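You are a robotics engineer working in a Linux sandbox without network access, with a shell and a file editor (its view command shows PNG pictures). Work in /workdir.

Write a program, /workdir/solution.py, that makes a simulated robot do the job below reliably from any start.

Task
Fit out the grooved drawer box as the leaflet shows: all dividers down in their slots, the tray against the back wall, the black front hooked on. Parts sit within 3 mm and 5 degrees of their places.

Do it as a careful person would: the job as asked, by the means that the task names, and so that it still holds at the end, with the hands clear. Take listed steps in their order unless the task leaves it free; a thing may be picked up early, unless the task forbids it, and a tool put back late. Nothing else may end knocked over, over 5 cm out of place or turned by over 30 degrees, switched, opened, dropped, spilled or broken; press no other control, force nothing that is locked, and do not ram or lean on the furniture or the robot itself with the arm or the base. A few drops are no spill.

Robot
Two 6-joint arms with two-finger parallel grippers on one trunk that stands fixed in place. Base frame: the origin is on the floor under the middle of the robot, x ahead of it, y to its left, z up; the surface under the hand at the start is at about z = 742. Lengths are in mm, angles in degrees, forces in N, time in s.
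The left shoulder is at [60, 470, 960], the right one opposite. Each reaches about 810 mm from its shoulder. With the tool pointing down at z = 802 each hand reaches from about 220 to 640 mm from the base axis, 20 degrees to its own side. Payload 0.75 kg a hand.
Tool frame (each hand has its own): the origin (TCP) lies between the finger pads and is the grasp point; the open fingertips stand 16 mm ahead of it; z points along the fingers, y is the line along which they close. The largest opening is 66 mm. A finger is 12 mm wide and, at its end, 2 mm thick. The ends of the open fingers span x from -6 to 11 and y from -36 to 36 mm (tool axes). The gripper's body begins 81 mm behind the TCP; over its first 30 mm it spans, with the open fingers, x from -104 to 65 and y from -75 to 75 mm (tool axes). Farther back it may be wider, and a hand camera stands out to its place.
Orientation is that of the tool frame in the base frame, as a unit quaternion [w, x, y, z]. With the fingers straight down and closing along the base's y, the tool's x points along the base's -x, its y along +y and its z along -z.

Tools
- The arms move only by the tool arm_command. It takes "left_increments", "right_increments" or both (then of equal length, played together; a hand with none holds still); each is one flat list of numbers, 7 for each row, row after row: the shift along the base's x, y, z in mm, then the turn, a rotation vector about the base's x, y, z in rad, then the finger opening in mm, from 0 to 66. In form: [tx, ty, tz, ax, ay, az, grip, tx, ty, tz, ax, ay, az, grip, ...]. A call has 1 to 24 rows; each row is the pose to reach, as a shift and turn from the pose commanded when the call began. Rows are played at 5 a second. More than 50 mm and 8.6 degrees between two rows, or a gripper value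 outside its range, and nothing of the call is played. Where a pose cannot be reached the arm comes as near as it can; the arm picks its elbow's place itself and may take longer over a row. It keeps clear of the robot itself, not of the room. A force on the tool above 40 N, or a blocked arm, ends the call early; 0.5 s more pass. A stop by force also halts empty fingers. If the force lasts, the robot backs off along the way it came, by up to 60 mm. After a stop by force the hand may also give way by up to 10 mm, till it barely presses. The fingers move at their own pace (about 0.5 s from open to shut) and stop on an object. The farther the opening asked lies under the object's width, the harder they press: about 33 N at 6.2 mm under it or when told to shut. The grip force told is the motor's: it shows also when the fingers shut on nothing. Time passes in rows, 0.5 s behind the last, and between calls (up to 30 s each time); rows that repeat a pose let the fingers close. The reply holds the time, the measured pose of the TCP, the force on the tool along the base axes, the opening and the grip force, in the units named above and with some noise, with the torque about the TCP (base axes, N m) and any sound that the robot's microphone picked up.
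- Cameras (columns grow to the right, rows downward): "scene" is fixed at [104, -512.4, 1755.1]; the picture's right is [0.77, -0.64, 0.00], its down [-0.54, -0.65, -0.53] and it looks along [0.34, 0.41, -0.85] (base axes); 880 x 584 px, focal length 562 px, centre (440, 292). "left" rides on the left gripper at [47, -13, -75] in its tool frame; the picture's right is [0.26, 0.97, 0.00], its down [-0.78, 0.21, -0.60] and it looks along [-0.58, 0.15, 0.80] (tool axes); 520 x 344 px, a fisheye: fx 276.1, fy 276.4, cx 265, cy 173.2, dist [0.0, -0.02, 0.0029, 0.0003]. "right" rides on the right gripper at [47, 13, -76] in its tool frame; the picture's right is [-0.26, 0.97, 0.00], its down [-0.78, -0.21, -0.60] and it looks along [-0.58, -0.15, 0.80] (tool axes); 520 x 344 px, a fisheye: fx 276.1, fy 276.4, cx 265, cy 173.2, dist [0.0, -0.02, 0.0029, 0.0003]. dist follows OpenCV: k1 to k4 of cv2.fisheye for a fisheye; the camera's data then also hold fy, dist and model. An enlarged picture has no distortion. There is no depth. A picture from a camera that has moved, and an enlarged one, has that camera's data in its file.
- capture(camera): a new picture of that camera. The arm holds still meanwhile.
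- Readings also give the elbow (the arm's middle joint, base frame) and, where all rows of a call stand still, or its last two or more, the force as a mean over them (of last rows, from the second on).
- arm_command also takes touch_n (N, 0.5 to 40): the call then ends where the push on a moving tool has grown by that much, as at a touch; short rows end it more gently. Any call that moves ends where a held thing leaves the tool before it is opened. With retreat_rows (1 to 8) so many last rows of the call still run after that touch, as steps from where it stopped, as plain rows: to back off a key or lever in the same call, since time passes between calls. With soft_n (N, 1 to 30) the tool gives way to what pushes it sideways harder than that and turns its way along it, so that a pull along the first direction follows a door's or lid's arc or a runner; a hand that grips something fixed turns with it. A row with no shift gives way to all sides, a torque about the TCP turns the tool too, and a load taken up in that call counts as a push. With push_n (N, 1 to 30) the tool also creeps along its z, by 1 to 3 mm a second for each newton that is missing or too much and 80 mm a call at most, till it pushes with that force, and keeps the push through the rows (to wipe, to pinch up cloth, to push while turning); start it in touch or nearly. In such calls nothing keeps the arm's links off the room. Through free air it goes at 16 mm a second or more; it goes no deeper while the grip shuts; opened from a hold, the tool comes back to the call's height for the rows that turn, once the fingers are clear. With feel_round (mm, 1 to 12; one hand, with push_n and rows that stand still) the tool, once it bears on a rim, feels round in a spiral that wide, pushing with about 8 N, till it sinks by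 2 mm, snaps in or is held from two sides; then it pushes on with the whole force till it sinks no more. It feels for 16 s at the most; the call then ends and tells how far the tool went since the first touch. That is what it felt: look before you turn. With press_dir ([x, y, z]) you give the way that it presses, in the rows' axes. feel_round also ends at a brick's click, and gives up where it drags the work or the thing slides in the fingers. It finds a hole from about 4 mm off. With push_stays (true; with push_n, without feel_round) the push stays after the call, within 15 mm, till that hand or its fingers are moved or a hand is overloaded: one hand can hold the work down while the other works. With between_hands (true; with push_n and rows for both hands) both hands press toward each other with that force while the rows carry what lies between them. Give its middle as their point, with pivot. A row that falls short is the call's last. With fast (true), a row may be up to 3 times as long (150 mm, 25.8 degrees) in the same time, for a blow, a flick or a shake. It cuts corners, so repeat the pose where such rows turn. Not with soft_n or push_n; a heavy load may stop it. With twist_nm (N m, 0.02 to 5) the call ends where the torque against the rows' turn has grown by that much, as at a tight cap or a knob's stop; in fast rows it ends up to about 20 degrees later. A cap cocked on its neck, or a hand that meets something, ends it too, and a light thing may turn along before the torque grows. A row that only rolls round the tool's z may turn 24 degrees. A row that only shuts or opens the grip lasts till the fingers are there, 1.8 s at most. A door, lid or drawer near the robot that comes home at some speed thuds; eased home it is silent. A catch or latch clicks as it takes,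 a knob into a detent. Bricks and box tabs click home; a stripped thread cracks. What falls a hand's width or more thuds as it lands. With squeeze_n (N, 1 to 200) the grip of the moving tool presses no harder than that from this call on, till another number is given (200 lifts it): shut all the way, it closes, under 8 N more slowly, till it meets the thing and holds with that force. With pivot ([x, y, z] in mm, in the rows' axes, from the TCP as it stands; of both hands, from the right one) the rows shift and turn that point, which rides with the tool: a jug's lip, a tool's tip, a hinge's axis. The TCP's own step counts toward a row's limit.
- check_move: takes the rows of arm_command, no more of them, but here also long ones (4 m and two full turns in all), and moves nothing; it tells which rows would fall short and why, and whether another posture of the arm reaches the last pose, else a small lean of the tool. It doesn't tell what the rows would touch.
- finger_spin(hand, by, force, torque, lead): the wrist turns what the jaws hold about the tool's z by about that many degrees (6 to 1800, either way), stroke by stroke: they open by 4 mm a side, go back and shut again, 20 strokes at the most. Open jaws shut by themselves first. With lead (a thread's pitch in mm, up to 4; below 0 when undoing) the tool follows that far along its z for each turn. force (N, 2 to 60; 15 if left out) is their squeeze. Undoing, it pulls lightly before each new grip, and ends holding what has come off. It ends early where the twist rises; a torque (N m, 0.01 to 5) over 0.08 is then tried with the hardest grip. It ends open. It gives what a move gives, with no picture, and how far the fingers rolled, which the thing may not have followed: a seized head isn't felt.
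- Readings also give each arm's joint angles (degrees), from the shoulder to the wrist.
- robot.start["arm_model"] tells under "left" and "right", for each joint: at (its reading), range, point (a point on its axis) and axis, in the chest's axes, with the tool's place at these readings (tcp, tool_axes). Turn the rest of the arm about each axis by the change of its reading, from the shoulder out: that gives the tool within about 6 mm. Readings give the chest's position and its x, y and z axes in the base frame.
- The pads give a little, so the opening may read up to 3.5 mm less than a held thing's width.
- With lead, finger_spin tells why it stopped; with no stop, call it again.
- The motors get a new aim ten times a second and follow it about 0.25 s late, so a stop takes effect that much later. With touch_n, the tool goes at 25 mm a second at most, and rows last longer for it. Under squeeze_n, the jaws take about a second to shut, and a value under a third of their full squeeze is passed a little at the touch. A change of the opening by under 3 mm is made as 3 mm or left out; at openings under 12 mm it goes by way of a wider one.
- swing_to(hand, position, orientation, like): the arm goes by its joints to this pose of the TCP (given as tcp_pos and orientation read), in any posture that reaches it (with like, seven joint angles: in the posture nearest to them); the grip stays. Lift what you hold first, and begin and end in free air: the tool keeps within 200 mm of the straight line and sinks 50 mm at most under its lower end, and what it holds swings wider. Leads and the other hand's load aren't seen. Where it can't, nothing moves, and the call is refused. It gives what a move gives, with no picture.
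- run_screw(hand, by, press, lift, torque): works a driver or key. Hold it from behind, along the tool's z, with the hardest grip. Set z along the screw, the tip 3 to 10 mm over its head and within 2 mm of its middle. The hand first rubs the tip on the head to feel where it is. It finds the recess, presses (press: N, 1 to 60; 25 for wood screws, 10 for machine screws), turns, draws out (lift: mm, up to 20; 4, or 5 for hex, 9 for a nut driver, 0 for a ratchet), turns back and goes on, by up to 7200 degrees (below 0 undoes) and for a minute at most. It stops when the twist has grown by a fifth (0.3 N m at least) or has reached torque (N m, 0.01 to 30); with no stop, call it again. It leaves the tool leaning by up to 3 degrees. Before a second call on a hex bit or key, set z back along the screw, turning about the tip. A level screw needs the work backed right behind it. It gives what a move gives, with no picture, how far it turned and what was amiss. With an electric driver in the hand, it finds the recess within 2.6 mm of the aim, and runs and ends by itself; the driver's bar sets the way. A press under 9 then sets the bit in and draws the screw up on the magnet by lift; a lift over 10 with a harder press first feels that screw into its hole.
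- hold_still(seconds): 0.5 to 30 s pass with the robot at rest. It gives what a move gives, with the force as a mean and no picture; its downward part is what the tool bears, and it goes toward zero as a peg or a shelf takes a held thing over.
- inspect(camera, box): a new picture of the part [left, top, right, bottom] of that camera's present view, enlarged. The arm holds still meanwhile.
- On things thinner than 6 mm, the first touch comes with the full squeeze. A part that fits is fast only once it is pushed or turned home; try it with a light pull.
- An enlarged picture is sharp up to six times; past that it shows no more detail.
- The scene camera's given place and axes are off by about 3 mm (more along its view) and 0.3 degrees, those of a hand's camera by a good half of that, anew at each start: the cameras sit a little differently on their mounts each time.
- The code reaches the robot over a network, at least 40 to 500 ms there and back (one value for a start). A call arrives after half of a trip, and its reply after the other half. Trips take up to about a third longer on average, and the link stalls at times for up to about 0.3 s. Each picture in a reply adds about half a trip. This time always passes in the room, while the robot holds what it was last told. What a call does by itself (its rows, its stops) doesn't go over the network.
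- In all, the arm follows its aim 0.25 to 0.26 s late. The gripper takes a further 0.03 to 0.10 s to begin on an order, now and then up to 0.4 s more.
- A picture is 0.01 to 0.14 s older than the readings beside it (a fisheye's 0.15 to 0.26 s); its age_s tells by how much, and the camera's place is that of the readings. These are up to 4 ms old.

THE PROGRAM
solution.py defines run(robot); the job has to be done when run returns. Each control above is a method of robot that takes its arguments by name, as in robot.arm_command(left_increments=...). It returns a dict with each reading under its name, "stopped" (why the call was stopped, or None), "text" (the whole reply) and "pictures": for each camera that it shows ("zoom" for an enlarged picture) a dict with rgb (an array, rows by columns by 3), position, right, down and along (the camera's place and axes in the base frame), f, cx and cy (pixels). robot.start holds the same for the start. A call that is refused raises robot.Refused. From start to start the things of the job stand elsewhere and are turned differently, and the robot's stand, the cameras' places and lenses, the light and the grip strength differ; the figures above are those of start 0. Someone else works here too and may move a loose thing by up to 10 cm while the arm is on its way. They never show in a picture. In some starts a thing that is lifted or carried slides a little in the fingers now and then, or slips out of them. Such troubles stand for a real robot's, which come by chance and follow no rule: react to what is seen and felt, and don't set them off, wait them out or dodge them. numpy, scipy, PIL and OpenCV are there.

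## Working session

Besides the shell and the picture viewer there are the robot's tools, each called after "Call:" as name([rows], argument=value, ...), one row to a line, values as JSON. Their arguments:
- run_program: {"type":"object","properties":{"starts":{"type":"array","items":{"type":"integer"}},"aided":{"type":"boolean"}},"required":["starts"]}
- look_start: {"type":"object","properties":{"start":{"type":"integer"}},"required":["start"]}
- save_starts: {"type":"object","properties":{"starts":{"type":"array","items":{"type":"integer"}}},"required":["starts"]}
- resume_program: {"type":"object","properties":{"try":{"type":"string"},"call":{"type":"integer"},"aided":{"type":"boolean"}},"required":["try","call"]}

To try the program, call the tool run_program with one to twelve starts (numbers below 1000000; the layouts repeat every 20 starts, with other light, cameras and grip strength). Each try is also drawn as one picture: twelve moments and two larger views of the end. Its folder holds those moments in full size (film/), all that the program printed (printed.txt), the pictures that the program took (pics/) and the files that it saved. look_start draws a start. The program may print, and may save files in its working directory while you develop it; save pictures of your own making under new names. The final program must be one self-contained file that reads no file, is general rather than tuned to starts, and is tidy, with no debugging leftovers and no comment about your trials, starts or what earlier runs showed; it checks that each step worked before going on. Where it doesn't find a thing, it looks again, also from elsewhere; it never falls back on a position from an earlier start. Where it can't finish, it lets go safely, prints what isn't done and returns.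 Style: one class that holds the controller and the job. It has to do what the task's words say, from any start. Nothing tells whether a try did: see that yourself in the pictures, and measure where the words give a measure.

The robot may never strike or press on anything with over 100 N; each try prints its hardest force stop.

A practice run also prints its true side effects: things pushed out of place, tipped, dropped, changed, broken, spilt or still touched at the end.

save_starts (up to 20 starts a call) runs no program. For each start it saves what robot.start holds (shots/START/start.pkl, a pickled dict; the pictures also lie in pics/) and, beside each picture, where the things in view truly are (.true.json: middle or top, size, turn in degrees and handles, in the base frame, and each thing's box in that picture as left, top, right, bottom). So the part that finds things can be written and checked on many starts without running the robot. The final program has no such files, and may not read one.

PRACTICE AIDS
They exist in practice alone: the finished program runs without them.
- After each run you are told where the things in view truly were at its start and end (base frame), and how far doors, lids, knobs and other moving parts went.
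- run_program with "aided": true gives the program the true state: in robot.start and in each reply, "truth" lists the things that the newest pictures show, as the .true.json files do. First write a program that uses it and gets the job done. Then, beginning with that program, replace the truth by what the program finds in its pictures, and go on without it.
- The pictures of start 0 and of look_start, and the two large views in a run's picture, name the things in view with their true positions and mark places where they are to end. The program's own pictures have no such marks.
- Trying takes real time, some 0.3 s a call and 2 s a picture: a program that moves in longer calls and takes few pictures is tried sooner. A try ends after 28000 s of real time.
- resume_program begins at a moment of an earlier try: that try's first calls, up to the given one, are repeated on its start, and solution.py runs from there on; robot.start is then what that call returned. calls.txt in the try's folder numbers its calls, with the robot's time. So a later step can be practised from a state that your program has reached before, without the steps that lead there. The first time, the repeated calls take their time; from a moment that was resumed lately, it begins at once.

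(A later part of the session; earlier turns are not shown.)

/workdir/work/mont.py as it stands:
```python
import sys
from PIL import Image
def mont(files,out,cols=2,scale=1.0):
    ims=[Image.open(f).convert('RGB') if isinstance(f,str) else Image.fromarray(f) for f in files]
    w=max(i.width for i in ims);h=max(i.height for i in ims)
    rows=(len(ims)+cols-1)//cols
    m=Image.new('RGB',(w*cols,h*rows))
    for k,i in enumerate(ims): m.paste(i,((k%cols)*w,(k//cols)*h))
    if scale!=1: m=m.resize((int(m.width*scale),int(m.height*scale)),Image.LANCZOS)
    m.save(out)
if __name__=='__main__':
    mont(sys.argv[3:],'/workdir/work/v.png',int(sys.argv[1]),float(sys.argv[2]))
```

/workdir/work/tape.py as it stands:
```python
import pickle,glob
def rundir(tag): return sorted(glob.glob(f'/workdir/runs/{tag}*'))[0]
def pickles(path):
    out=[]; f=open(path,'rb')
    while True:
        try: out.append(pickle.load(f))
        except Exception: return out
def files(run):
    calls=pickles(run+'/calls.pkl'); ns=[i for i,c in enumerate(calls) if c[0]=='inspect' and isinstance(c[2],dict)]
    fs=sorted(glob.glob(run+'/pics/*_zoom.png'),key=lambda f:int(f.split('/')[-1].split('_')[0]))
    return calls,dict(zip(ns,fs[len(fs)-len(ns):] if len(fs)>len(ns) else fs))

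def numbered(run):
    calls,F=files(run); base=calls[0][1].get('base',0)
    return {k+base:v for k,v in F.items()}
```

```bash
cd /workdir/runs; grep -n "DROP" 022_start86/log.txt; sed -n '/DROP/,$p' 022_start86/log.txt | grep -v "^    #\|run-up\|side \|route lack" | cut -c1-190 | head -120
```

```text
144:[146 t0] DROP long divider 2 [398.  33. 904.]
[146 t0] DROP long divider 2 [398.  33. 904.]
[150 t324] seek long divider 2
[150 t324] scout ['left'] [[ 560.52  143.3   829.57]
 [ 538.18  16 [1. 1. 1. 1. 1. 1. 1. 1. 1. 1. 1. 1. 1. 
[151 t326] travel left [ 415.  224. 1164.]
[154 t340] scout ['right'] [[ 560.52  143.3   829.57]
 [ 538.18  16 [1. 1. 1. 1. 1. 1. 1. 1. 1. 1. 1. 1. 1. 
[154 t340] travel right [ 182.  -51. 1138.]
[162 t352] scout ['left'] [[ 431.66  187.33  831.28]
 [ 429.75  17 [1. 1. 1. 1. 1. 1. 1. 1. 1. 1. 1. 1. 1. 
[162 t352] travel left [ 365.  223. 1266.]
[165 t370] scout ['right'] [[ 431.66  187.33  831.28]
 [ 429.75  17 [1. 1. 1. 1. 1. 1. 1. 1. 1. 1. 1. 1. 1. 
[165 t370] travel right [ 316.  -72. 1177.]
[173 t382] scout ['left'] [[455.7   79.6  748.07]
 [460.18  92.23  [1. 1. 1. 1. 1. 1. 1. 1. 1. 1. 1. 1. 1. 
[173 t382] travel left [ 418.  205. 1139.]
[175 t394] scout ['right'] [[455.7   79.6  748.07]
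 [460.18  92.23  [1. 1. 1. 1. 1. 1. 1. 1. 1. 1. 1. 1. 1. 
[175 t394] travel right [ 359.  -78. 1223.]
[185 t416] scout ['left'] [[ 363.94  253.59  838.75]
 [ 361.03  24 [1. 1. 1. 1. 1. 1. 1. 1. 1. 1. 1. 1. 1. 
[185 t416] travel left [ 342.  199. 1258.]
[187 t428] scout ['right'] [[ 363.94  253.59  838.75]
 [ 361.03  24 [1. 1. 1. 1. 1. 1. 1. 1. 1. 1. 1. 1. 1. 
[187 t428] travel right [ 331. -230. 1283.]
   seek -> box True [406.  47. 787.] tilt 15 truth grooved drawer box [388.0, 21.0, 784.0] 0 21.1s
[197 t449] pick long divider 2
[197 t449] travel left [425.  90. 890.] True
    [212] settle False [ 1.1  1.9 -0.4] [0.21 0.13 0.22] F[-4.0, 3.8, -1.4]
    [215] settle False [-4.7 -6.9  3.4] [-0.55 -0.26 -0.62] F[5.2, -6.2, 0.0]
    [216] jaws left 5.1 31.9N
   pick -> left 1.5s
[217 t491] insert long divider 2 left
[217 t491] travel left [427.  16. 896.]
[219 t498] watch right long divider 2 False
[219 t498] travel right [ 176.   13. 1055.]
    [230] ends long divider 2 [-19.3   7.3 106.3] [-19.4   8.  102.1] roll 0.2 grip [-3.7  0.  24.4] p20.0 r0.0 y-0.0 F[3.2, 2.7, 1.1]
[230 t516] watch right long divider 2 True
[230 t516] travel right [ 549. -206. 1065.]
    [244] ends long divider 2 [-15.6  36.  127. ] [-20.2  -2.7  88.4] roll -0.1 grip [-5.8 -9.  21.6] p25.9 r2.7 y-6.1 F[0.5, 4.5, 0.5]
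[244 t549] hover long divider 2 left (0, 0.0)
    [252] ends long divider 2 [-21.4   5.4  86.1] [-21.5  -3.2  80.8] roll 0.3 grip [-5.8 -9.  21.6] p25.9 r2.7 y-6.1 F[1.8, 3.2, -0.8]
    [257] ends long divider 2 [-3.   2.8 99.8] [-3.4 -7.8 88.8] roll 0.8 grip [-23.2 -11.7  10.5] p27.5 r2.0 y-6.8 F[3.4, 1.1, 0.3]
    [265] ends long divider 2 [ -2.8   2.1 107.6] [-6.4  0.2 59.7] roll 0.7 grip [-24.7 -11.6   7.8] p35.4 r1.4 y-6.9 F[3.0, 1.6, 0.4]
      [267] read [-0.1  0.  84.1] [-0.2 -6.4 82.5]
    [271] ends long divider 2 [ 0.3  0.6 94.6] [-0.5 -2.4 71.8] roll 0.4 grip [-25.2 -12.4   7.1] p39.2 r1.1 y-6.6 F[-3.6, 6.0, -2.7]
      [273] read [ 3.8 -0.9 87.4] [ 3.8  2.8 90.3]
    [280] ends long divider 2 [ 3.7 -0.3 88.1] [ 3.7  2.4 90.5] roll -0.1 grip [-25.2 -12.4   7.1] p39.2 r1.1 y-6.6 F[-1.1, 0.6, -1.4]
[280 t582] hover long divider 2 left (0.0, 0.0)
    [288] ends long divider 2 [ 1.9 -0.2 88.2] [ 1.9  0.2 89.4] roll 0.2 grip [-25.2 -12.4   7.1] p39.2 r1.1 y-6.6 F[4.7, -2.5, -2.0]
[288 t588] pass_level long divider 2 left 77 (0.0, 0.0)
      [294] read [ 1.3 -0.8 67.9] [ 1.3 -0.9 67.4]
    [301] ends long divider 2 [ 1.5  0.  68.9] [ 1.5 -0.9 68.6] roll -0.2 grip [-25.2 -12.4   7.1] p39.2 r1.1 y-6.6 F[-2.5, 1.0, -2.9]
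      [302] read [ 2.1  0.7 52.1] [ 2.1 -1.  53.5]
    [309] ends long divider 2 [ 2.1  0.2 52.6] [ 2.1 -0.5 53.1] roll 0.2 grip [-25.2 -12.4   7.1] p39.2 r1.1 y-6.6 F[5.4, -4.9, -2.8]
      [310] read [ 4.5 -1.  38. ] [ 4.5 -0.7 39.9]
    [317] ends long divider 2 [ 4.3 -1.3 38.7] [ 4.3 -0.1 39.5] roll -0.1 grip [-25.2 -12.4   7.1] p39.2 r1.1 y-6.6 F[-4.1, 3.5, -0.6]
      [318] read [ 7.1 -1.4 24.2] [ 7.1 -1.8 26.5]
    [325] ends long divider 2 [ 7.1 -1.4 24.6] [ 7.  -2.2 25.9] roll 0.1 grip [-25.2 -12.4   7.1] p39.2 r1.1 y-6.6 F[-1.0, -1.5, -1.4]
      [326] read [ 8.3 -2.9 11.7] [ 8.3 -3.7 13.9]
    [333] ends long divider 2 [ 8.3 -2.4 12. ] [ 8.3 -3.6 13.8] roll -0.2 grip [-25.2 -12.4   7.1] p39.2 r1.1 y-6.6 F[-1.9, 0.2, -0.5]
      [334] read [8.8 1.2 8.5] [ 8.7  1.5 14.6]
    [341] ends long divider 2 [8.7 2.1 8.7] [ 8.7  1.  14.6] roll 0.7 grip [-25.2 -12.4   7.1] p39.2 r1.1 y-6.6 F[-4.4, 2.5, 6.6]
[342 t640] pass_level long divider 2 left 14.638211253550478 (np.float64(-0.4), 0.0)
      [353] read [ 4.6  0.4 10.4] [ 4.6 -1.1 11.5]
    [360] ends long divider 2 [ 7.5  1.9 10.7] [ 7.4 -2.  11.3] roll 0.4 grip [-25.2 -12.4   7.1] p39.2 r1.1 y-6.6 F[4.8, -6.6, -0.2]
      [361] read [7.8 1.6 9.4] [ 7.8 -1.  13.6]
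    [368] ends long divider 2 [7.9 2.2 8.9] [ 7.9 -1.7 14.1] roll 0.8 grip [-25.2 -12.4   7.1] p39.2 r1.1 y-6.6 F[-3.0, -1.2, 7.8]
[369 t676] watch right long divider 2 True
[369 t676] travel right [ 530. -248.  976.]
    [379] ends long divider 2 [ 7.6 -2.3 17. ] [ 7.5 -7.8 14.6] roll -0.1 grip [-25.2 -12.4   7.1] p39.2 r1.1 y-6.6 F[-1.1, -3.8, -3.2]
[379 t688] watch right long divider 2 True
[379 t688] travel right [ 478. -157.  954.]
    [389] ends long divider 2 [ 7.7 -2.3 17.5] [ 7.7 -7.7 15.2] roll -0.1 grip [-25.2 -12.4   7.1] p39.2 r1.1 y-6.6 F[-0.1, -3.2, -1.8]
[389 t701] watch right long divider 2 True
[389 t701] travel right [244. -10. 932.]
    [400] ends long divider 2 [ 7.4 -2.  18.1] [ 7.4 -7.1 16.2] roll 0.0 grip [-25.2 -12.4   7.1] p39.2 r1.1 y-6.6 F[-0.1, -3.6, -2.5]
[400 t726] pass_level long divider 2 left 14.071227193456174 (np.float64(-0.8), 0.0)
      [411] read [ 5.   0.6 10.9] [ 5.  -1.6 12.8]
    [417] ends long divider 2 [ 6.1  0.8 11.3] [ 6.1 -1.3 12. ] roll 0.5 grip [-25.2 -12.4   7.1] p39.2 r1.1 y-6.6 F[-0.8, -3.3, 1.3]
      [418] read [6.5 2.4 9.6] [ 6.5  0.5 14.3]
    [424] ends long divider 2 [6.7 2.9 9.6] [ 6.6  0.2 14.3] roll 0.8 grip [-25.2 -12.4   7.1] p39.2 r1.1 y-6.6 F[-6.5, 2.9, 9.4]
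[425 t760] pass_level long divider 2 left 14.253038665770216 (np.float64(-1.2), 0.0)
      [436] read [ 3.8  0.8 10.2] [ 3.8 -2.4 12.6]
    [442] ends long divider 2 [ 5.7  1.5 10.3] [ 5.6 -2.7 12.7] roll 0.5 grip [-25.2 -12.4   7.1] p39.2 r1.1 y-6.6 F[2.7, -4.6, 0.6]
[443 t789] watch right long divider 2 True
[443 t789] travel right [ 508. -199. 1023.]
    [454] ends long divider 2 [-2.1 -7.  19.3] [-2.7 -4.9 38. ] roll 2.1 grip [-18.3 -11.7  -4.5] p35.7 r-1.3 y-6.7 F[0.9, -3.8, -2.5]
[454 t811] watch right long divider 2 True
[454 t811] travel right [ 178.    4. 1002.]
    [465] ends long divider 2 [-2.  -7.4 20. ] [-2.6 -4.3 38.2] roll 2.1 grip [-18.3 -11.7  -4.6] p35.7 r-1.3 y-6.7 F[-1.5, -4.1, -1.3]
[465 t835] watch right long divider 2 True
[465 t835] travel right [ 523. -196. 1030.]
    [477] ends long divider 2 [-3.5 -7.5 40. ] [-3.6 -1.9 46.5] roll 2.7 grip [-17.5 -13.  -18.6] p37.8 r-2.1 y-6.8 F[-1.1, -3.0, -1.8]
[477 t857] pass_level long divider 2 left 12.744751485388813 (np.float64(-1.2), 0.0)
STOPPED 479 arm_command stopped in row 7 (left hand): the force on the tool passed its limit at 40 N (the readings are from after the stop); the commanded pose is now the measured one
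[480 t863] anchor left
STOPPED 482 arm_command stopped in row 7 (left hand): the force on the tool passed its limit at 40 N (the readings are from after the stop); the commanded pose is now the measured one
[483 t867] anchor left
STOPPED 486 arm_command stopped in row 7 (left hand): the force on the tool passed its limit at 40 N (the readings are from after the stop); the commanded pose is now the measured one
[487 t873] anchor left
STOPPED 489 arm_command stopped in row 7 (left hand): the force on the tool passed its limit at 40 N (the readings are from after the stop); the commanded pose is now the measured one
[490 t877] anchor left
[494 t884] seek long divider 2
[494 t884] scout ['left'] [[ 451.99  183.58  839.37]
 [ 491.88  17 [1. 1. 1. 1. 1. 1. 1. 1. 1. 1. 1. 1. 1. 
[495 t886] travel left [ 429.  161. 1159.]
[498 t901] scout ['right'] [[ 451.99  183.58  839.37]
 [ 491.88  17 [1. 1. 1. 1. 1. 1. 1. 1. 1. 1. 1. 1. 1. 
[498 t901] travel right [ 372.  -93. 1114.]
[508 t924] scout ['left'] [[ 473.38  107.41  748.03]
 [ 478.7   11 [1. 1. 1. 1. 1. 1. 1. 1. 1. 1. 1. 1. 1. 
[508 t924] travel left [ 385.  175. 1194.]
[509 t930] scout ['right'] [[ 473.38  107.41  748.03]
 [ 478.7   11 [1. 1. 1. 1. 1. 1. 1. 1. 1. 1. 1. 1. 1. 
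[509 t930] travel right [ 377. -234. 1282.]
[517 t942] scout ['left'] [[ 473.04  106.8   748.12]
 [ 477.04  11 [1. 1. 1. 1. 1. 1. 1. 1. 1. 1. 1. 1. 1. 
[517 t942] travel left [ 259.  168. 1217.]
```

View /workdir/runs/022_start86/film.png

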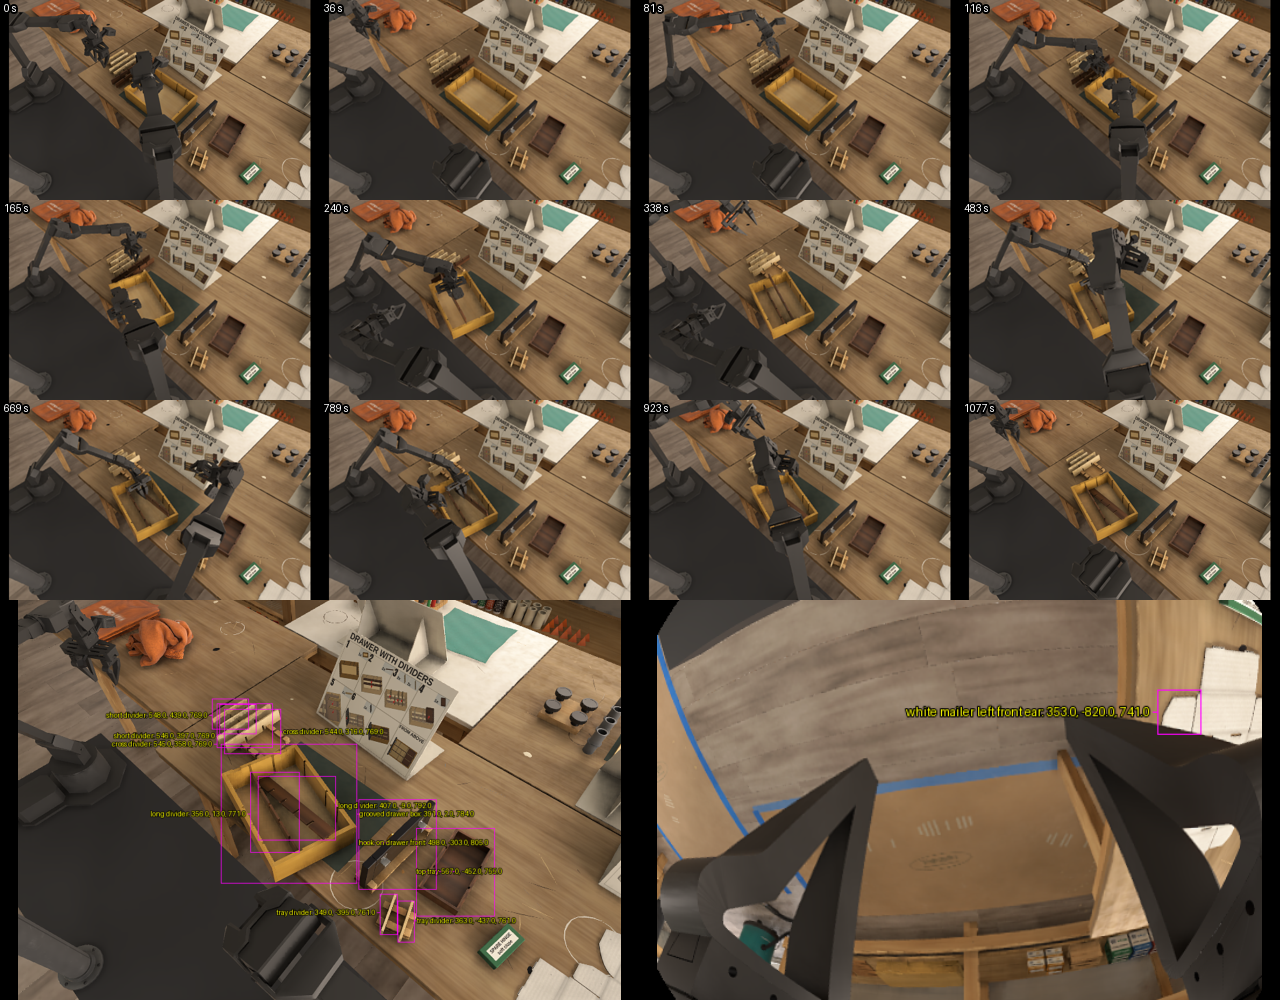

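```bash
cd /workdir/work; cat tr.py fits.py; sed -n '/DROP/,/hover long/p' ../runs/022_start86/log.txt | grep "^    #\|seek\|pick" | cut -c1-150 | grep -v " box:\|rack:\|holder:" | awk '{printf "%s|", $0} NR%2==0{print ""}' | sed 's/long divider 2//g; s/    / /g' | head -60; python3 tr.py 022_start86 150 260 "long divider" | head -30
```

```text
"""python3 tr.py RUN from to [name]: truth and readings along calls"""
import sys,tape,numpy as np
calls=tape.pickles(tape.rundir(sys.argv[1])+'/calls.pkl'); base=calls[0][1].get('base',0); key=sys.argv[4] if len(sys.argv)>4 else None
for n in range(int(sys.argv[2]),min(int(sys.argv[3])+1,len(calls)+base)):
    name,kw,r=calls[n-base]
    if not isinstance(r,dict): print(n,name,r); continue
    s=f'{n} {name[:7]}'
    if 'left_tcp_pos' in r: s+=f" t{r['clock']:.0f}"+''.join(f" {h[0].upper()}{np.round(r[h+'_tcp_pos']).astype(int)} o{r[h+'_opening']} F{np.round(r[h+'_ft_force']).astype(int)}" for h in ('left','right') if name!='arm_command' or h+'_increments' in kw)+(f" {r['stopped']}" if r['stopped'] else '')
    if key: s+=' '+str([(t['centre'],t['yaw'],t['tilt']) for t in r.get('truth') or [] if key in t['name']])
    print(s)
"""python3 fits.py RUN n1 n2 ... [-c cols] [-s scale] [-raw]"""
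import sys,pickle,glob,numpy as np,cv2
from PIL import Image
from mont import mont
a=sys.argv[1:]; cols=3; sc=1.0; raw='-raw' in a
if raw: a.remove('-raw')
if '-c' in a: i=a.index('-c'); cols=int(a[i+1]); del a[i:i+2]
if '-s' in a: i=a.index('-s'); sc=float(a[i+1]); del a[i:i+2]
run=glob.glob(f'/workdir/runs/{a[0]}*')[0]; recs=[]
f=open(run+'/fits/all.pkl','rb')
while True:
    try: recs.append(pickle.load(f))
    except EOFError: break
import tape; F=tape.numbered(run)
ims=[]
for n in map(int,a[1:]):
    im=np.array(Image.open(F[n]).convert('RGB')); im=np.clip((im/255.)**.75*255,0,255).astype(np.uint8)
    im=cv2.resize(im,None,fx=sc,fy=sc,interpolation=cv2.INTER_CUBIC if sc>1 else cv2.INTER_AREA); best={}
    for r in recs:
        if r[0]==n and r[5]>best.get(r[1],[0]*6)[5]: best[r[1]]=r
    for r in ([] if raw else best.values()):
        for p,q,w in zip(*r[2:5]): cv2.line(im,tuple(np.rint(((p+.5)*sc-.5)*16).astype(int)),tuple(np.rint(((q+.5)*sc-.5)*16).astype(int)),(0,255,255) if w>.4 else (255,0,255),1,cv2.LINE_AA,4)
    cv2.putText(im,f'#{n} '+' '.join(f'{k[:5]} {r[5]:.2f}' for k,r in best.items()),(4,14),0,.45,(255,255,255),1); ims.append(im)
mont(ims,'/workdir/work/v.png',min(cols,len(ims)))
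[150 t324] seek | #156l box wide: 0.35 n428 d[-14.6 -17.4  -2. ][-0.1  0.1  1.1]|
 #156l divider rack wide: 0.27 n97 d[ 30.3 -51.3   0.2][ 0.  -0.   1.8]| #157r divider rack wide: 0.56 n265 d[ 4.4  6.8 -0.1][-0.  -0.   0.8]|
 #158s divider rack wide: 0.55 n170 d[-0.5 -0.1 -0. ][ 0.  -0.   0.2]| #157r front holder wide: 0.23 n49 d[ -1.5 -12.6   0. ][ 0. -0. -7.]|
 #158s front holder wide: 0.35 n57 d[-14.9  24.6   0. ][ 0.  -0.   2.5]| #156l #157r #158s : 0.19 n253 d[21.  -1.   0.4][-1.  -0.2 -0. ]|
 #156l #157r #158s : 0.22 n305 d[ -2.4 -11.   -5. ][-0.3  8.3 -1.1]| #156l #157r #158s : 0.50 n410 d[-0.9  7.5 -4.5][8.  3.8 1.2]|
 #156l #157r #158s : 0.43 n421 d[ 0.9 -1.5  4.5][ 8.  -3.2 -1. ]| #156l #157r #158s : 0.38 n437 d[ 2.  -0.2 -3.6][-0.2  3.3 -0. ]|
 #156l #157r #158s : 0.35 n439 d[ 0.  -0.1 -0.7][-0.2 -2.3  0. ]| #156l #157r #158s : 0.38 n423 d[-6.4 -0.1 -4.5][-0.1 -1.5  0.2]|
 #156l #157r #158s : 0.36 n430 d[ 1.2 -0.   1.5][-0.3  0.7 -0.2]| #156l #157r #158s : 0.50 n411 d[ 0.8 -0.8  3.1][ 0.6 -0.   0.1]|
 #156l #157r #158s : 0.46 n417 d[ 1.2  1.1 -2.6][ 0.5 -0.3 -0.2]| #156l #157r #158s : 0.38 n430 d[-1.8  0.3 -0.6][0.3 2.6 0. ]|
 #156l #157r #158s : 0.30 n438 d[-13.8  -0.1  -1.3][ 3.4  0.5 -0.5]| #167l box wide: 0.51 n396 d[-22.8   7.2  -4.9][-0.3  0.6  2.5]|
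 #168r box wide: 0.76 n482 d[ 18.3 -11.1  -0.5][-0.  -0.2 -2.8]| #167l divider rack wide: 0.50 n108 d[-8.6 22.6  0.3][ 0.  -0.   3.1]|
 #168r divider rack wide: 0.44 n312 d[  8.9 -18.5   0.3][ 0.  -0.1 -3.3]| #167l front holder wide: 0.81 n78 d[-14.1  32. 0.1][ 0.  -0.   2.4]|
 #169s front holder wide: 0.53 n63 d[-3.4 27.4  0. ][ 0.  -0.  -2.4]| #167l #168r : 0.14 n245 d[20.4  0.7  0.7][-0.2 -0.2  0.1]|
 #167l #168r #169s : 0.32 n226 d[ -0.2 -17.5  -1.4][-0.2  0.6 -1.1]| #167l #168r #169s : 0.46 n291 d[ 3.  -0.1 -0.5][0.  0.1 0. ]|
 #167l #168r #169s : 0.36 n288 d[2.  0.1 0.1][-0.1 -0.3 -0.1]| #167l #168r #169s : 0.37 n275 d[-6.5 -0.1 -0.5][-0.7  1.5  0.6]|
 #167l #168r #169s : 0.45 n268 d[15.5 -0.2 -0.3][-0.3 -0.6 -0.1]| #167l #168r #169s : 0.42 n274 d[-3.6 -3.8 -1.5][-5.2  1.1  0.2]|
 #167l #168r #169s : 0.35 n269 d[ 1.9  0.4 -0.9][6.3 0.5 0.4]| #167l #168r #169s : 0.40 n286 d[ 5.5 -0.1 -0.1][-0.1  0.7  0.2]|
 #167l #168r #169s : 0.39 n288 d[-5.1  0.   0.2][-0.7 -1.4 -1.3]| #167l #168r #169s : 0.43 n279 d[15.6 -0.   1.3][ 0.4  0.6 -0.1]|
 #167l #168r #169s : 0.38 n282 d[-0.2  0.7 -2.2][ 0.1 -0.1 -1. ]| #179l box wide: 0.32 n432 d[-30.4 -10.6  -2.1][-0.2  0.5  1.8]|
 #181s divider rack wide: 0.44 n207 d[0.8 1.2 0. ][ 0.  -0.  -0.1]| #179l front holder wide: 0.62 n93 d[-19.3 -91.6  -0.6][-0.1  0.   0. ]|
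 #180r front holder wide: 0.26 n93 d[-105.5  -93.1 0. ][-0.   0.   1.7]| #181s front holder wide: 0.17 n89 d[ 86.4 125.9  -0. ][0.  0.  2.8]|
 #179l small holder wide: 0.34 n84 d[107.5  49.7   2.5][  0.2  -0.1 -16. ]| #179l #180r #181s : 0.20 n250 d[ 3.7 -5.8  1.4][ 0.6 -0.4 -0.1]|
 #179l #180r #181s : 0.29 n294 d[ -3.  -19.7  -2.8][-0.5 -2.5 -0.4]| #179l #180r #181s : 0.41 n423 d[-0.9  0.1 -0.9][ 0.4  0.5 -0.1]|
 #179l #180r #181s : 0.46 n358 d[0.4 0.2 0.2][ 0.8 -0.8  0.1]| #179l #180r #181s : 0.32 n402 d[-5.   0.3 -1.5][ 0.  -0.7  0.3]|
 #179l #180r #181s : 0.38 n399 d[-5.5  0.2  1.6][ 0.5 -0.3  0. ]| #179l #180r #181s : 0.51 n391 d[2.8 2.8 2. ][-5.9  0.1 -0.6]|
 #179l #180r #181s : 0.45 n394 d[ 3.5 -1.1 -0.8][ 2.5 -0.4  0.6]| #179l #180r #181s : 0.39 n444 d[-1.7  0.8 -1.2][ 1.2  0.5 -0.1]|
 #179l #180r #181s : 0.46 n395 d[-1.4  0.1  0.5][ 1.3 -1.4  0.1]| #179l #180r #181s : 0.37 n393 d[-13.8  -0.3  -1.3][ 0.9 -0.2 -0.8]|
 #179l #180r #181s : 0.39 n387 d[-12.6   1. 1.3][ 0.9 -0.5  0.8]| #191l box wide: 0.60 n365 d[-29.  -12.2  -1.2][-0.2  0.   2.7]|
 #192r box wide: 0.78 n393 d[30.2  9.7 -1. ][-0.  -0.2 -2.8]| #191l divider rack wide: 0.46 n351 d[-15.2  41.1   1.4][ 0.1 -0.1  2.5]|
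 #192r divider rack wide: 0.55 n283 d[ 13.1 -40.3   0.1][ 0.  -0.  -2.1]| #193s divider rack wide: 0.45 n179 d[1.9 0.4 0. ][ 0.  -0.  -0.3]|
 #192r front holder wide: 0.28 n152 d[69.8 75.8 -0.2][-0.  -0.  -3.8]| #193s front holder wide: 0.27 n135 d[-160.   -80.6 0. ][-0.   0.  -4.9]|
 #191l #192r #193s : 0.18 n309 d[ 2.2 -6.1 -0.3][ 1.4  0.1 -0.6]| #191l #192r : 0.11 n178 d[ 0.  -0.2  0.3][-0.   1.8 -0. ]|
 #191l #192r #193s : 0.47 n264 d[-0.2 -0.5  0.3][-1.   0.3  0.3]| #191l #192r #193s : 0.35 n286 d[-7.5  0.1  0.8][-6.9  3.2  0.4]|
 #191l #192r : 0.63 n189 d[-14.8   2.8   0.5][ 2.5 -0.3  0.7]| #191l #192r : 0.52 n183 d[-27.3  -0.9   0.5][ 3.6 -0.8 -0.6]|
 #191l #192r : 0.55 n212 d[-8.6 -0.4 -1.4][-0.4 -1.1 -0.1]| #191l #192r : 0.55 n220 d[-7.4  0.1  1.5][-0.2 -0.5  0. ]|
 #191l #192r #193s : 0.37 n329 d[-2.1 -0.1 -0. ][-0.  -0.  -0.3]| #191l #192r #193s : 0.37 n317 d[ 6.3 -0.  -0.2][-0.1  0.2  0.3]|
 #191l #192r #193s : 0.48 n253 d[-5.9 -0.8 -3.2][-1.1 -1.6  0.1]| #191l #192r #193s : 0.56 n255 d[-1.3 -0.   1.3][-0.5 -1.2 -0. ]|
   seek -> box True [406.  47. 787.] tilt 15 truth grooved drawer box [388.0, 21.0, 784.0] 0 21.1s|[197 t449] pick |
 #202l box wide: 0.32 n242 d[ -6.4 -20.3  -1.4][-0.   0.3 -0.1]| #202l : 0.40 n83 d[-0.3 -0.9 -0.3][0.2 0.2 0.1]|
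 #202l  wide: 0.42 n51 d[ 0.3 -0.7 -1. ][ 0.3 -1.   0.2]| #206l box wide: 0.26 n98 d[ -0.4 -15.9  -0.3][ 0.   0.1 -2. ]|
 #206l : 0.44 n92 d[-1.9 -2.5 -0.6][0.4 0.4 0.5]| #206l  wide: 0.58 n105 d[ 0.8 -2.   2.8][ 1.4 13.5  1. ]|
   pick -> left 1.5s| #222r : 0.19 n105 d[0.3 0.8 0.7][ 0.7  4.2 -0.4]|
 #222r  wide: 0.18 n133 d[  6.8  -1.5 -25. ][ 3.4 -6.6  1.9]| #224r #225r #226s : 0.29 n141 d[ 3.  10.  -3.6][ 0.7  0.3 -7.9]|
 #224r #225r #226s  wide: 0.32 n142 d[12.3  7.6  3. ][ 1.2  5.9 -7. ]| #228r #229s : 0.17 n184 d[ 0.3 -2.  -2.5][-2.7  0.1 -3.6]|
 #228r #229s  wide: 0.31 n170 d[12.3  7.5  4.3][ 0.6  6.5 -7. ]| #236r : 0.27 n108 d[ 1.   6.2 -5.4][ 4.5 -2.1  1. ]|
 #236r  wide: 0.44 n72 d[-1.  -2.8 24.2][ 1.4 19.6 -0.1]| #238r #239r #240s : 0.19 n134 d[6.5 5.2 7.8][-3.8 -1.9  2. ]|
 #239r #240s  wide: 0.49 n123 d[13.6  3.3 25.5][ 1.3 23.2 -3.4]| #242r #243s : 0.35 n181 d[0.9 9.6 2.6][ 0.   6.1 -6.8]|
 #242r #243s  wide: 0.70 n164 d[27.1  2.7 19.9][ 1.  23.3 -3.5]|150 arm_com t324 L[ 417   50 1005] o20.0 F[-6  6 -4] [([353.0, 33.0, 771.0], -110.0, 0), ([399.0, 23.0, 810.0], -108.0, 14)]
151 arm_com t326 L[ 418   49 1005] o65.4 F[-4  4 -4] [([353.0, 33.0, 771.0], -110.0, 0), ([399.0, 23.0, 810.0], -108.0, 14)]
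152 arm_com t332 L[ 435  127 1087] o65.4 F[11 -9  4] [([353.0, 33.0, 771.0], -110.0, 0), ([399.0, 23.0, 810.0], -108.0, 14)]
153 arm_com t338 L[ 423  214 1156] o65.4 F[10 -6  6] [([353.0, 33.0, 771.0], -110.0, 0), ([399.0, 23.0, 810.0], -108.0, 14)]
154 arm_com t340 L[ 416  234 1167] o65.4 F[-4  3 -6] [([353.0, 33.0, 771.0], -110.0, 0), ([399.0, 23.0, 810.0], -108.0, 14)]
155 arm_com t346 R[ 184  -59 1140] o65.8 F[ 1 -3 -3] [([353.0, 33.0, 771.0], -110.0, 0), ([399.0, 23.0, 810.0], -108.0, 14)]
156 inspect [([353.0, 33.0, 771.0], -110.0, 0), ([399.0, 23.0, 810.0], -108.0, 14)]
157 inspect [([353.0, 33.0, 771.0], -110.0, 0), ([399.0, 23.0, 810.0], -108.0, 14)]
158 inspect [([353.0, 33.0, 771.0], -110.0, 0), ([399.0, 23.0, 810.0], -108.0, 14)]
159 hold_st t348 L[ 416  233 1168] o65.4 F[-3  3 -4] R[ 184  -59 1140] o65.8 F[ 1 -3 -3] [([353.0, 33.0, 771.0], -110.0, 0), ([399.0, 23.0, 810.0], -108.0, 14)]
160 hold_st t349 L[ 416  233 1168] o65.4 F[-3  1 -3] R[ 184  -59 1140] o65.8 F[ 1 -3 -2] [([353.0, 33.0, 771.0], -110.0, 0), ([399.0, 23.0, 810.0], -108.0, 14)]
161 hold_st t351 L[ 416  233 1168] o65.4 F[-3  2 -2] R[ 184  -59 1140] o65.8 F[ 1 -2 -1] [([353.0, 33.0, 771.0], -110.0, 0), ([399.0, 23.0, 810.0], -108.0, 14)]
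162 hold_st t352 L[ 416  233 1168] o65.4 F[-3  1 -2] R[ 184  -59 1140] o65.8 F[ 1 -2  0] [([353.0, 33.0, 771.0], -110.0, 0), ([399.0, 23.0, 810.0], -108.0, 14)]
163 arm_com t360 L[ 400  227 1202] o65.4 F[-5  5 -6] [([353.0, 33.0, 771.0], -110.0, 0), ([399.0, 23.0, 810.0], -108.0, 14)]
164 arm_com t366 L[ 380  226 1243] o65.4 F[ -6   6 -11] [([353.0, 33.0, 771.0], -110.0, 0), ([399.0, 23.0, 810.0], -108.0, 14)]
165 arm_com t370 L[ 368  229 1266] o65.4 F[ 7 -8 12] [([353.0, 33.0, 771.0], -110.0, 0), ([399.0, 23.0, 810.0], -108.0, 14)]
166 arm_com t375 R[ 316  -78 1176] o65.8 F[3 6 4] [([353.0, 33.0, 771.0], -110.0, 0), ([399.0, 23.0, 810.0], -108.0, 14)]
167 inspect [([353.0, 33.0, 771.0], -110.0, 0), ([399.0, 23.0, 810.0], -108.0, 14)]
168 inspect [([353.0, 33.0, 771.0], -110.0, 0), ([399.0, 23.0, 810.0], -108.0, 14)]
169 inspect [([353.0, 33.0, 771.0], -110.0, 0), ([399.0, 23.0, 810.0], -108.0, 14)]
170 hold_st t377 L[ 368  230 1266] o65.4 F[ 5 -6  8] R[ 316  -78 1176] o65.8 F[2 7 2] [([353.0, 33.0, 771.0], -110.0, 0), ([399.0, 23.0, 810.0], -108.0, 14)]
171 hold_st t379 L[ 368  230 1266] o65.4 F[ 5 -5  6] R[ 316  -78 1176] o65.8 F[2 6 2] [([353.0, 33.0, 771.0], -110.0, 0), ([399.0, 23.0, 810.0], -108.0, 14)]
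172 hold_st t380 L[ 368  230 1266] o65.4 F[ 4 -5  6] R[ 316  -78 1176] o65.8 F[2 5 3] [([353.0, 33.0, 771.0], -110.0, 0), ([399.0, 23.0, 810.0], -108.0, 14)]
173 hold_st t382 L[ 368  230 1266] o65.4 F[ 4 -4  5] R[ 316  -78 1176] o65.8 F[2 6 3] [([353.0, 33.0, 771.0], -110.0, 0), ([399.0, 23.0, 810.0], -108.0, 14)]
174 arm_com t390 L[ 399  210 1181] o65.4 F[-10   7 -10] [([353.0, 33.0, 771.0], -110.0, 0), ([399.0, 23.0, 810.0], -108.0, 14)]
175 arm_com t394 L[ 421  212 1140] o65.4 F[11 -6  7] [([353.0, 33.0, 771.0], -110.0, 0), ([399.0, 23.0, 810.0], -108.0, 14)]
176 arm_com t400 R[ 338  -77 1180] o65.8 F[ 8 16 12] [([353.0, 33.0, 771.0], -110.0, 0), ([399.0, 23.0, 810.0], -108.0, 14)]
177 arm_com t406 R[ 350  -78 1203] o65.8 F[ 9 13 11] [([353.0, 33.0, 771.0], -110.0, 0), ([399.0, 23.0, 810.0], -108.0, 14)]
178 arm_com t410 R[ 358  -82 1223] o65.8 F[-2 -2 -3] [([353.0, 33.0, 771.0], -110.0, 0), ([399.0, 23.0, 810.0], -108.0, 14)]
179 inspect [([353.0, 33.0, 771.0], -110.0, 0), ([399.0, 23.0, 810.0], -108.0, 14)]
```

```bash
cd /workdir/work; grep -n "#156\|#157\|#158\|#167\|#168\|#169" ../runs/022_start86/log.txt | grep "box\|rack" | cut -c1-120; tail -8 ../runs/022_start86/log.txt | cut -c1-200; python3 fits.py 022_start86 156 157 158 167 168 169 -s 0.8; sed -n 100,144p ../runs/022_start86/log.txt | cut -c1-130
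```

```text
153:    #156l box: 0.17 n428 d[ -0.9 -11.2  -2.6][-1.   0.1 -0.4]
154:    #156l box wide: 0.35 n428 d[-14.6 -17.4  -2. ][-0.1  0.1  1.1]
155:    #157r box: 0.74 n483 d[0.5 1.9 0.7][ 0.1 -0.  -0.2]
156:    #158s box: 0.78 n427 d[0.1 0.1 0.1][ 0. -0. -0.]
157:    #156l divider rack: 0.28 n109 d[-11.9  -9.9  -5.1][-1.   1.  -0.3]
158:    #156l divider rack wide: 0.27 n97 d[ 30.3 -51.3   0.2][ 0.  -0.   1.8]
159:    #157r divider rack: 0.42 n265 d[1.7 3.8 2.4][ 0.3 -0.1  0.3]
160:    #157r divider rack wide: 0.56 n265 d[ 4.4  6.8 -0.1][-0.  -0.   0.8]
161:    #158s divider rack: 0.54 n169 d[-0.5 -0.1 -0. ][-0.  -0.   0.1]
162:    #158s divider rack wide: 0.55 n170 d[-0.5 -0.1 -0. ][ 0.  -0.   0.2]
189:    #167l box: 0.26 n378 d[-9.7  7.  -0.6][0.4 0.6 1.3]
190:    #167l box wide: 0.51 n396 d[-22.8   7.2  -4.9][-0.3  0.6  2.5]
191:    #168r box: 0.43 n482 d[18.4 -8.2 -2.1][-0.2 -0.8 -1.8]
192:    #168r box wide: 0.76 n482 d[ 18.3 -11.1  -0.5][-0.  -0.2 -2.8]
193:    #169s box: 0.81 n253 d[-0.1  0.1 -0. ][ 0.  -0.   0.1]
194:    #167l divider rack: 0.21 n150 d[-6.6  5.1  0.2][0.2 0.4 0.3]
195:    #167l divider rack wide: 0.50 n108 d[-8.6 22.6  0.3][ 0.  -0.   3.1]
196:    #168r divider rack: 0.18 n311 d[4.9 3.  0.2][ 0.  -0.  -0.1]
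197:    #168r divider rack wide: 0.44 n312 d[  8.9 -18.5   0.3][ 0.  -0.1 -3.3]
198:    #169s divider rack: hidden
  short divider 1: [548.7 395.2 747.5] yaw -1.9 tilt 0.1 in divider rack side 0
  short divider 2: [550.1 437.2 747.5] yaw -1.9 tilt 0.1 in divider rack side 0
  tray divider 1: [ 367.8 -429.5  747.9] yaw -162.1 tilt 0.0 in small holder side 0
  tray divider 2: [ 354.3 -387.6  748. ] yaw -162.1 tilt 0.0 in small holder side 0
  front: [ 500.3 -260.5  748.4] yaw -166.2 tilt 0.1 in front holder side 0
  left offsets [-0.51  0.43 -0.23 -1.03 -0.81 -1.21] sag [ 0.06 -0.4   0.16 -0.48  0.19  0.06] fric [0.34 1.02 0.14 0.14 0.29 0.5 ]
  right offsets [ 0.15 -0.16  0.43 -0.39 -2.41  1.17] sag [-0.04  1.    0.57  0.04  0.   -0.11] fric [0.14 0.82 0.27 0.22 0.2  0.18]
  mat 367.04728075333435 leaflet [759.  33. 805.] [100.   218.88  65.  ]
    #106r #107r #108s long divider 1 wide: 0.81 n118 d[ 0.3  0.2 -0.1][-0.1 -0.2 -0.1]
    [109] ends long divider 1 [ 0.5  0.2 38.5] [ 0.5 -0.4 38.8] roll -0.0 grip [ 3.8 -0.5 21.5] p-4.6 r0.2 y0.3 F[-4.3, 5.2, -2.4]
      [110] read [ 0.1  0.5 22.2] [ 0.1 -0.7 21.6]
    #111r #112r box: 0.78 n229 d[0.5 0.5 0.2][ 0.   0.  -0.1]
    #113s box: 0.90 n164 d[-0.5 -0.3  0. ][-0.  0.  0.]
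    #111r #112r #113s long divider 1: 0.82 n117 d[-0.2  0.2  0.3][0.2 0.1 0.1]
    #111r #112r #113s long divider 1 wide: 0.83 n117 d[-0.2  0.2  0.4][0.2 0.2 0.1]
    [114] ends long divider 1 [-0.1  0.3 22.9] [-0.1 -0.1 21.5] roll 0.1 grip [ 3.9 -0.5 21.2] p-4.5 r0.1 y0.4 F[5.8, -8.7, -2.0]
      [115] read [-0.   0.5  7.1] [-0.  -0.9  6.9]
    #116r #117r box: 0.80 n228 d[-0.9 -0.9 -0.4][-0.   0.   0.2]
    #118s box: 0.87 n158 d[ 0.7  0.5 -0. ][ 0.   0.  -0.1]
    #116r #117r #118s long divider 1: 0.75 n115 d[-0.1  0.1 -1.2][ 0.  -0.3  0.2]
    #116r #117r #118s long divider 1 wide: 0.76 n115 d[-0.3 -0.2 -0.8][ 0.1 -0.1  0.5]
    [119] ends long divider 1 [0.3 0.6 5.4] [ 0.3 -0.5  7.2] roll -0.2 grip [ 4.  -0.6 22.2] p-4.8 r0.1 y0.6 F[-4.4, 5.9, -2.0]
      [120] read [-0.7  1.  -0.5] [-0.7 -0.2 -0.2]
    #121r #122r box: 0.80 n228 d[ 0.4  0.4 -0.2][ 0.  -0.  -0.1]
    #123s box: 0.91 n153 d[-0.2 -0.3  0. ][-0. -0. -0.]
    #121r #122r #123s long divider 1: 0.83 n115 d[ 0.4 -0.1  0.5][ 0.1 -0.2  0.1]
    #121r #122r #123s long divider 1 wide: 0.83 n98 d[ 0.5 -0.1  0.6][ 0.1 -0.2  0.1]
    [124] ends long divider 1 [-0.1  0.3 -0.5] [-0.1 -0.1  1. ] roll 0.0 grip [ 3.8 -0.6 21.8] p-5.0 r0.0 y0.7 F[-4.4, 8.8, 0.0]
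      [126] read [-0.1  0.3 -0.5] [-0.1 -0.1  1. ]
    #127r #128r box: 0.81 n233 d[ 0.  -0.2 -0. ][-0.  0.  0.]
    #129s box: 0.91 n154 d[-0.1  0.1  0. ][-0.  0.  0.]
    #127r #128r #129s long divider 1: 0.81 n101 d[ 0.2 -0.1 -0.4][0.2 0.2 0. ]
    [130] ends long divider 1 [ 0.1  0.3 -0.3] [ 0.1 -0.2  0. ] roll 0.2 grip [ 4.9  0.8 92. ] p-5.0 r-0.1 y0.4 F[4.9, -8.3, -0.9]
   insert -> None 12.4s
[130 t276] place long divider 2
[130 t276] pick long divider 2
[131 t280] travel left [527. 266. 881.] True
    #134s divider rack: 0.08 n321 d[-0. -0.  0.][-0.  0.  0.]
    #134s divider rack wide: 0.73 n322 d[-0.2  1.9 -0.1][ 0.  -0.   0.1]
    #135l divider rack: 0.34 n289 d[-4.6  1.4  3. ][ 0.6  0.3 -0.3]
    #135l divider rack wide: 0.31 n285 d[-5.1  8.3  1.7][ 0.4  0.3 -1.1]
    #134s #135l long divider 2: 0.56 n206 d[-0.   0.1 -0.1][0.1 0.  0. ]
    #139l divider rack: 0.19 n174 d[-2.5  0.7  1.6][ 0.1  0.2 -0.3]
    #139l divider rack wide: 0.39 n179 d[-3.9 -3.8 -0.2][ 0.2  0.  -1.3]
    #139l long divider 2: 0.58 n84 d[-0.1  0.2 -0.4][ 0.2  0.1 -0. ]
    [141] settle True [ 0.5 -1.7  0.8] [-0.02 -0.15 -0.25] F[2.3, -1.5, -2.1]
    [142] settle True [-0.3  1.   0.5] [-0.09 -0.01  0.19] F[-0.8, 1.9, -2.9]
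    [143] jaws left 5.0 32.4N
   pick -> left 2.2s
[144 t307] insert long divider 2 left
[144 t307] travel left [429.  24. 896.]
      [146] run-up [-15.6 -31.4 154.2] [-15.6 -32.5 153.7]
[146 t0] DROP long divider 2 [398.  33. 904.]
```

View /workdir/work/v.png

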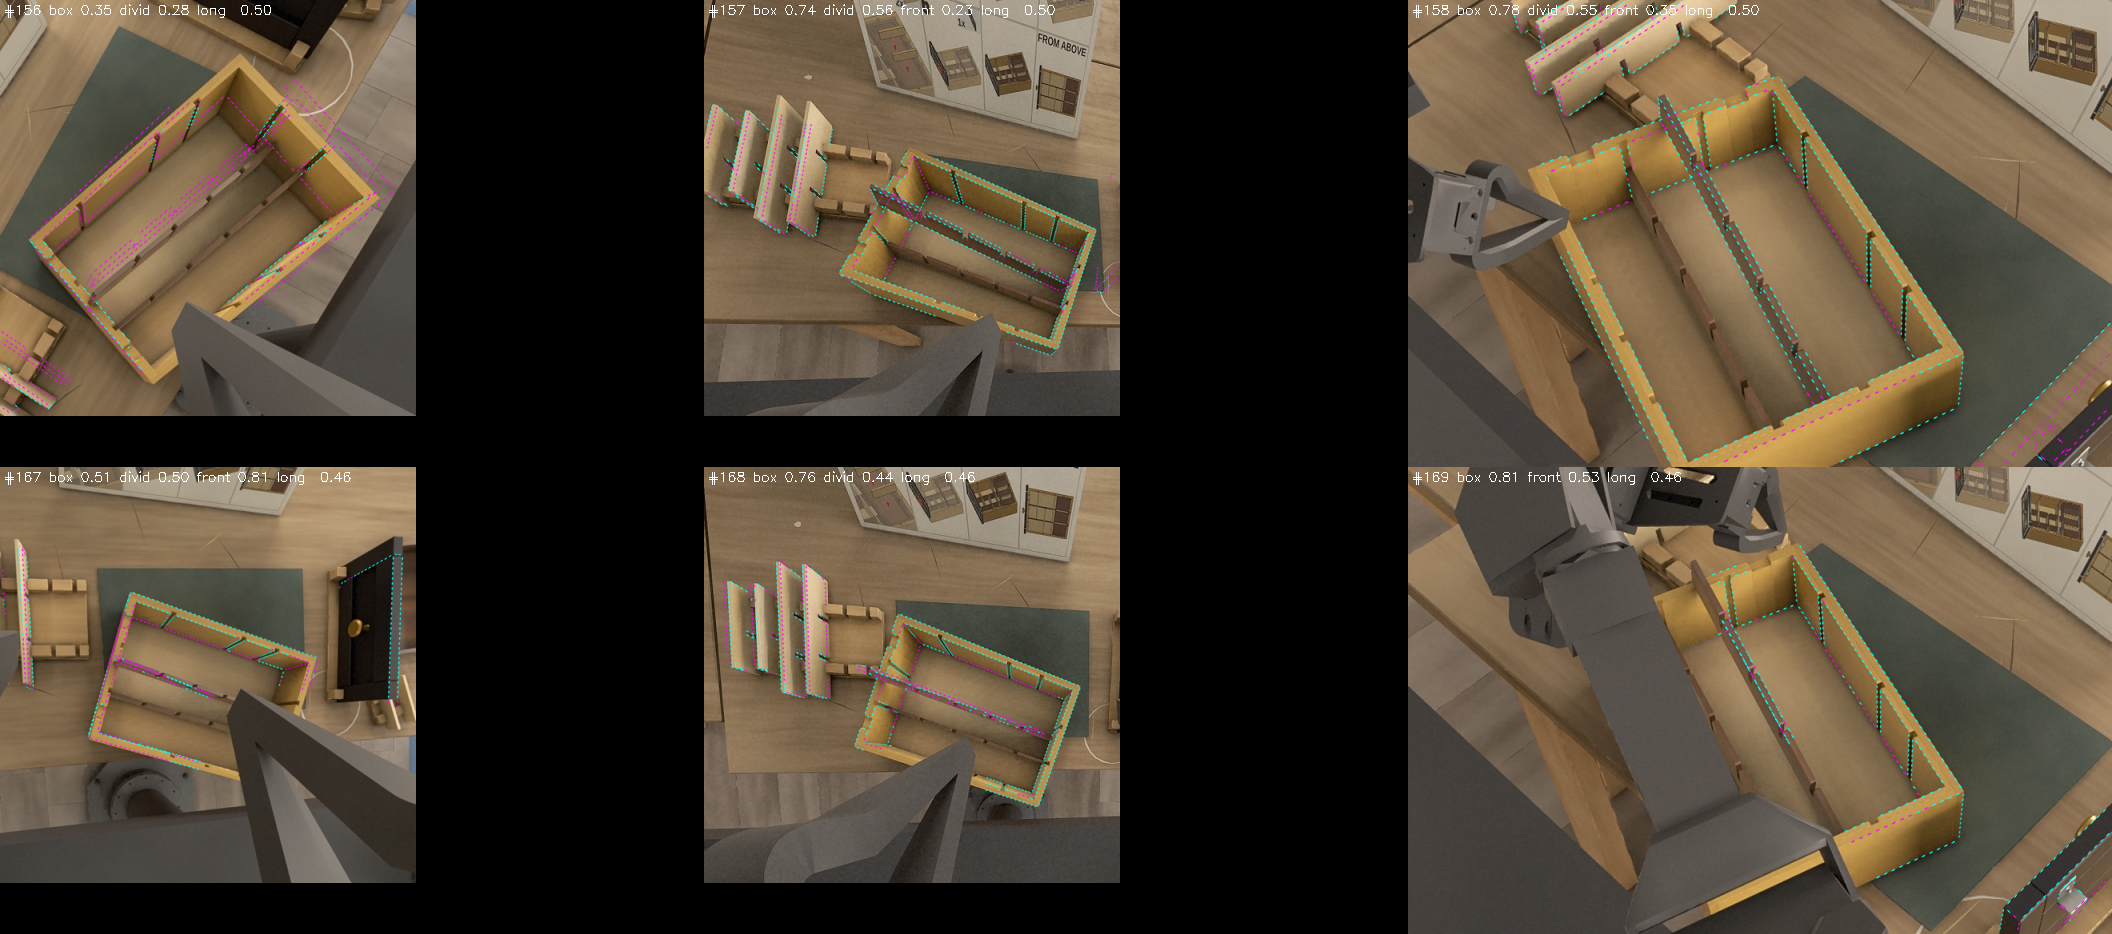

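```bash
cd /workdir/work; sed -n 1,100p ../runs/022_start86/log.txt | grep "l \|^\[.*\(place\|drag\|pick\)" | grep -v "travel\|level" | cut -c1-120; python3 fits.py 022_start86 135 139 134 -s 0.8
```

```text
[9 t32] find box divider rack front holder tray small holder
    #17s small holder: 0.82 n92 d[-2.5 -1.5  0. ][0.  0.  2.9]
    #17s small holder: 0.82 n91 d[2.5 1.4 0. ][-0.  -0.   2.9]
    #22l front holder: 0.36 n125 d[-17.3  -6.8  -8.7][ 0.8 -0.4 -0.9]
    #22l front holder: 0.59 n95 d[-32.1  -3.1   6.4][ 0.7  0.2 -1. ]
[23 t70] place long divider 1
[23 t70] drag 11 to [389.  21.] -110
    #28l box: 0.56 n175 d[-13.5 -18.2  -1.3][-2.3  0.  -2.6]
    #38l box: 0.34 n100 d[3.  0.2 0.3][ 0.4  0.8 -0.5]
    #38l box wide: 0.47 n102 d[ 5.6 -6.4 -0.7][-0.1 -0.1 -1.1]
    #58l box: 0.43 n118 d[ 2.4 -4.2  1.3][-0.  -0.3 -0.7]
    #58l box wide: 0.51 n118 d[ 2.7 -6.6  1.2][-0.1 -0.4 -1.1]
[59 t149] pick long divider 1
    #63l divider rack: 0.29 n337 d[-6.1  5.1 -1.4][-0.3  0.3 -0. ]
    #63l divider rack wide: 0.26 n321 d[-6.5 11.4  1.9][ 0.4  0.1 -0.1]
    #62s #63l long divider 1: 0.44 n183 d[-0.1 -0.2  0.2][-0.1 -0.   0. ]
    #62s #63l long divider 1 wide: 0.42 n183 d[-0.2 -0.2  0.2][-0.1 -0.   0. ]
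    #67l divider rack: 0.24 n200 d[ 0.5 -1.1  2.4][ 0.6  0.1 -0.6]
    #67l divider rack wide: 0.32 n192 d[-5.7 -0.8  2.7][ 0.4  0.  -1.2]
    #67l long divider 1: 0.35 n85 d[-0.1 -1.   0.2][ 0.7 -0.  -0.8]
    #67l long divider 1 wide: 0.48 n85 d[-9.   0.3  0.2][ 2.   0.1 -1. ]
    [88] ends long divider 1 [-1.4 -1.8 96.7] [ -2.6  -5.3 123.7] roll -0.0 grip [ 3.5 -0.6 21. ] p-4.6 r-0.2 y0.2 F[0.4
    [93] ends long divider 1 [-0.9 -1.7 87.2] [-0.9 -1.9 86. ] roll -0.3 grip [ 3.8 -0.4 21.2] p-4.6 r-0.0 y0.2 F[-4.9, 
    [99] ends long divider 1 [ 0.4  0.7 69.6] [ 0.4 -0.1 69.4] roll -0.3 grip [ 3.7 -0.5 21.2] p-4.6 r0.1 y0.2 F[0.2, -2
    [104] ends long divider 1 [-0.3 -0.4 54. ] [-0.3 -0.7 53.5] roll -0.2 grip [ 3.9 -0.5 21.3] p-4.5 r0.1 y0.3 F[-1.3, 
```

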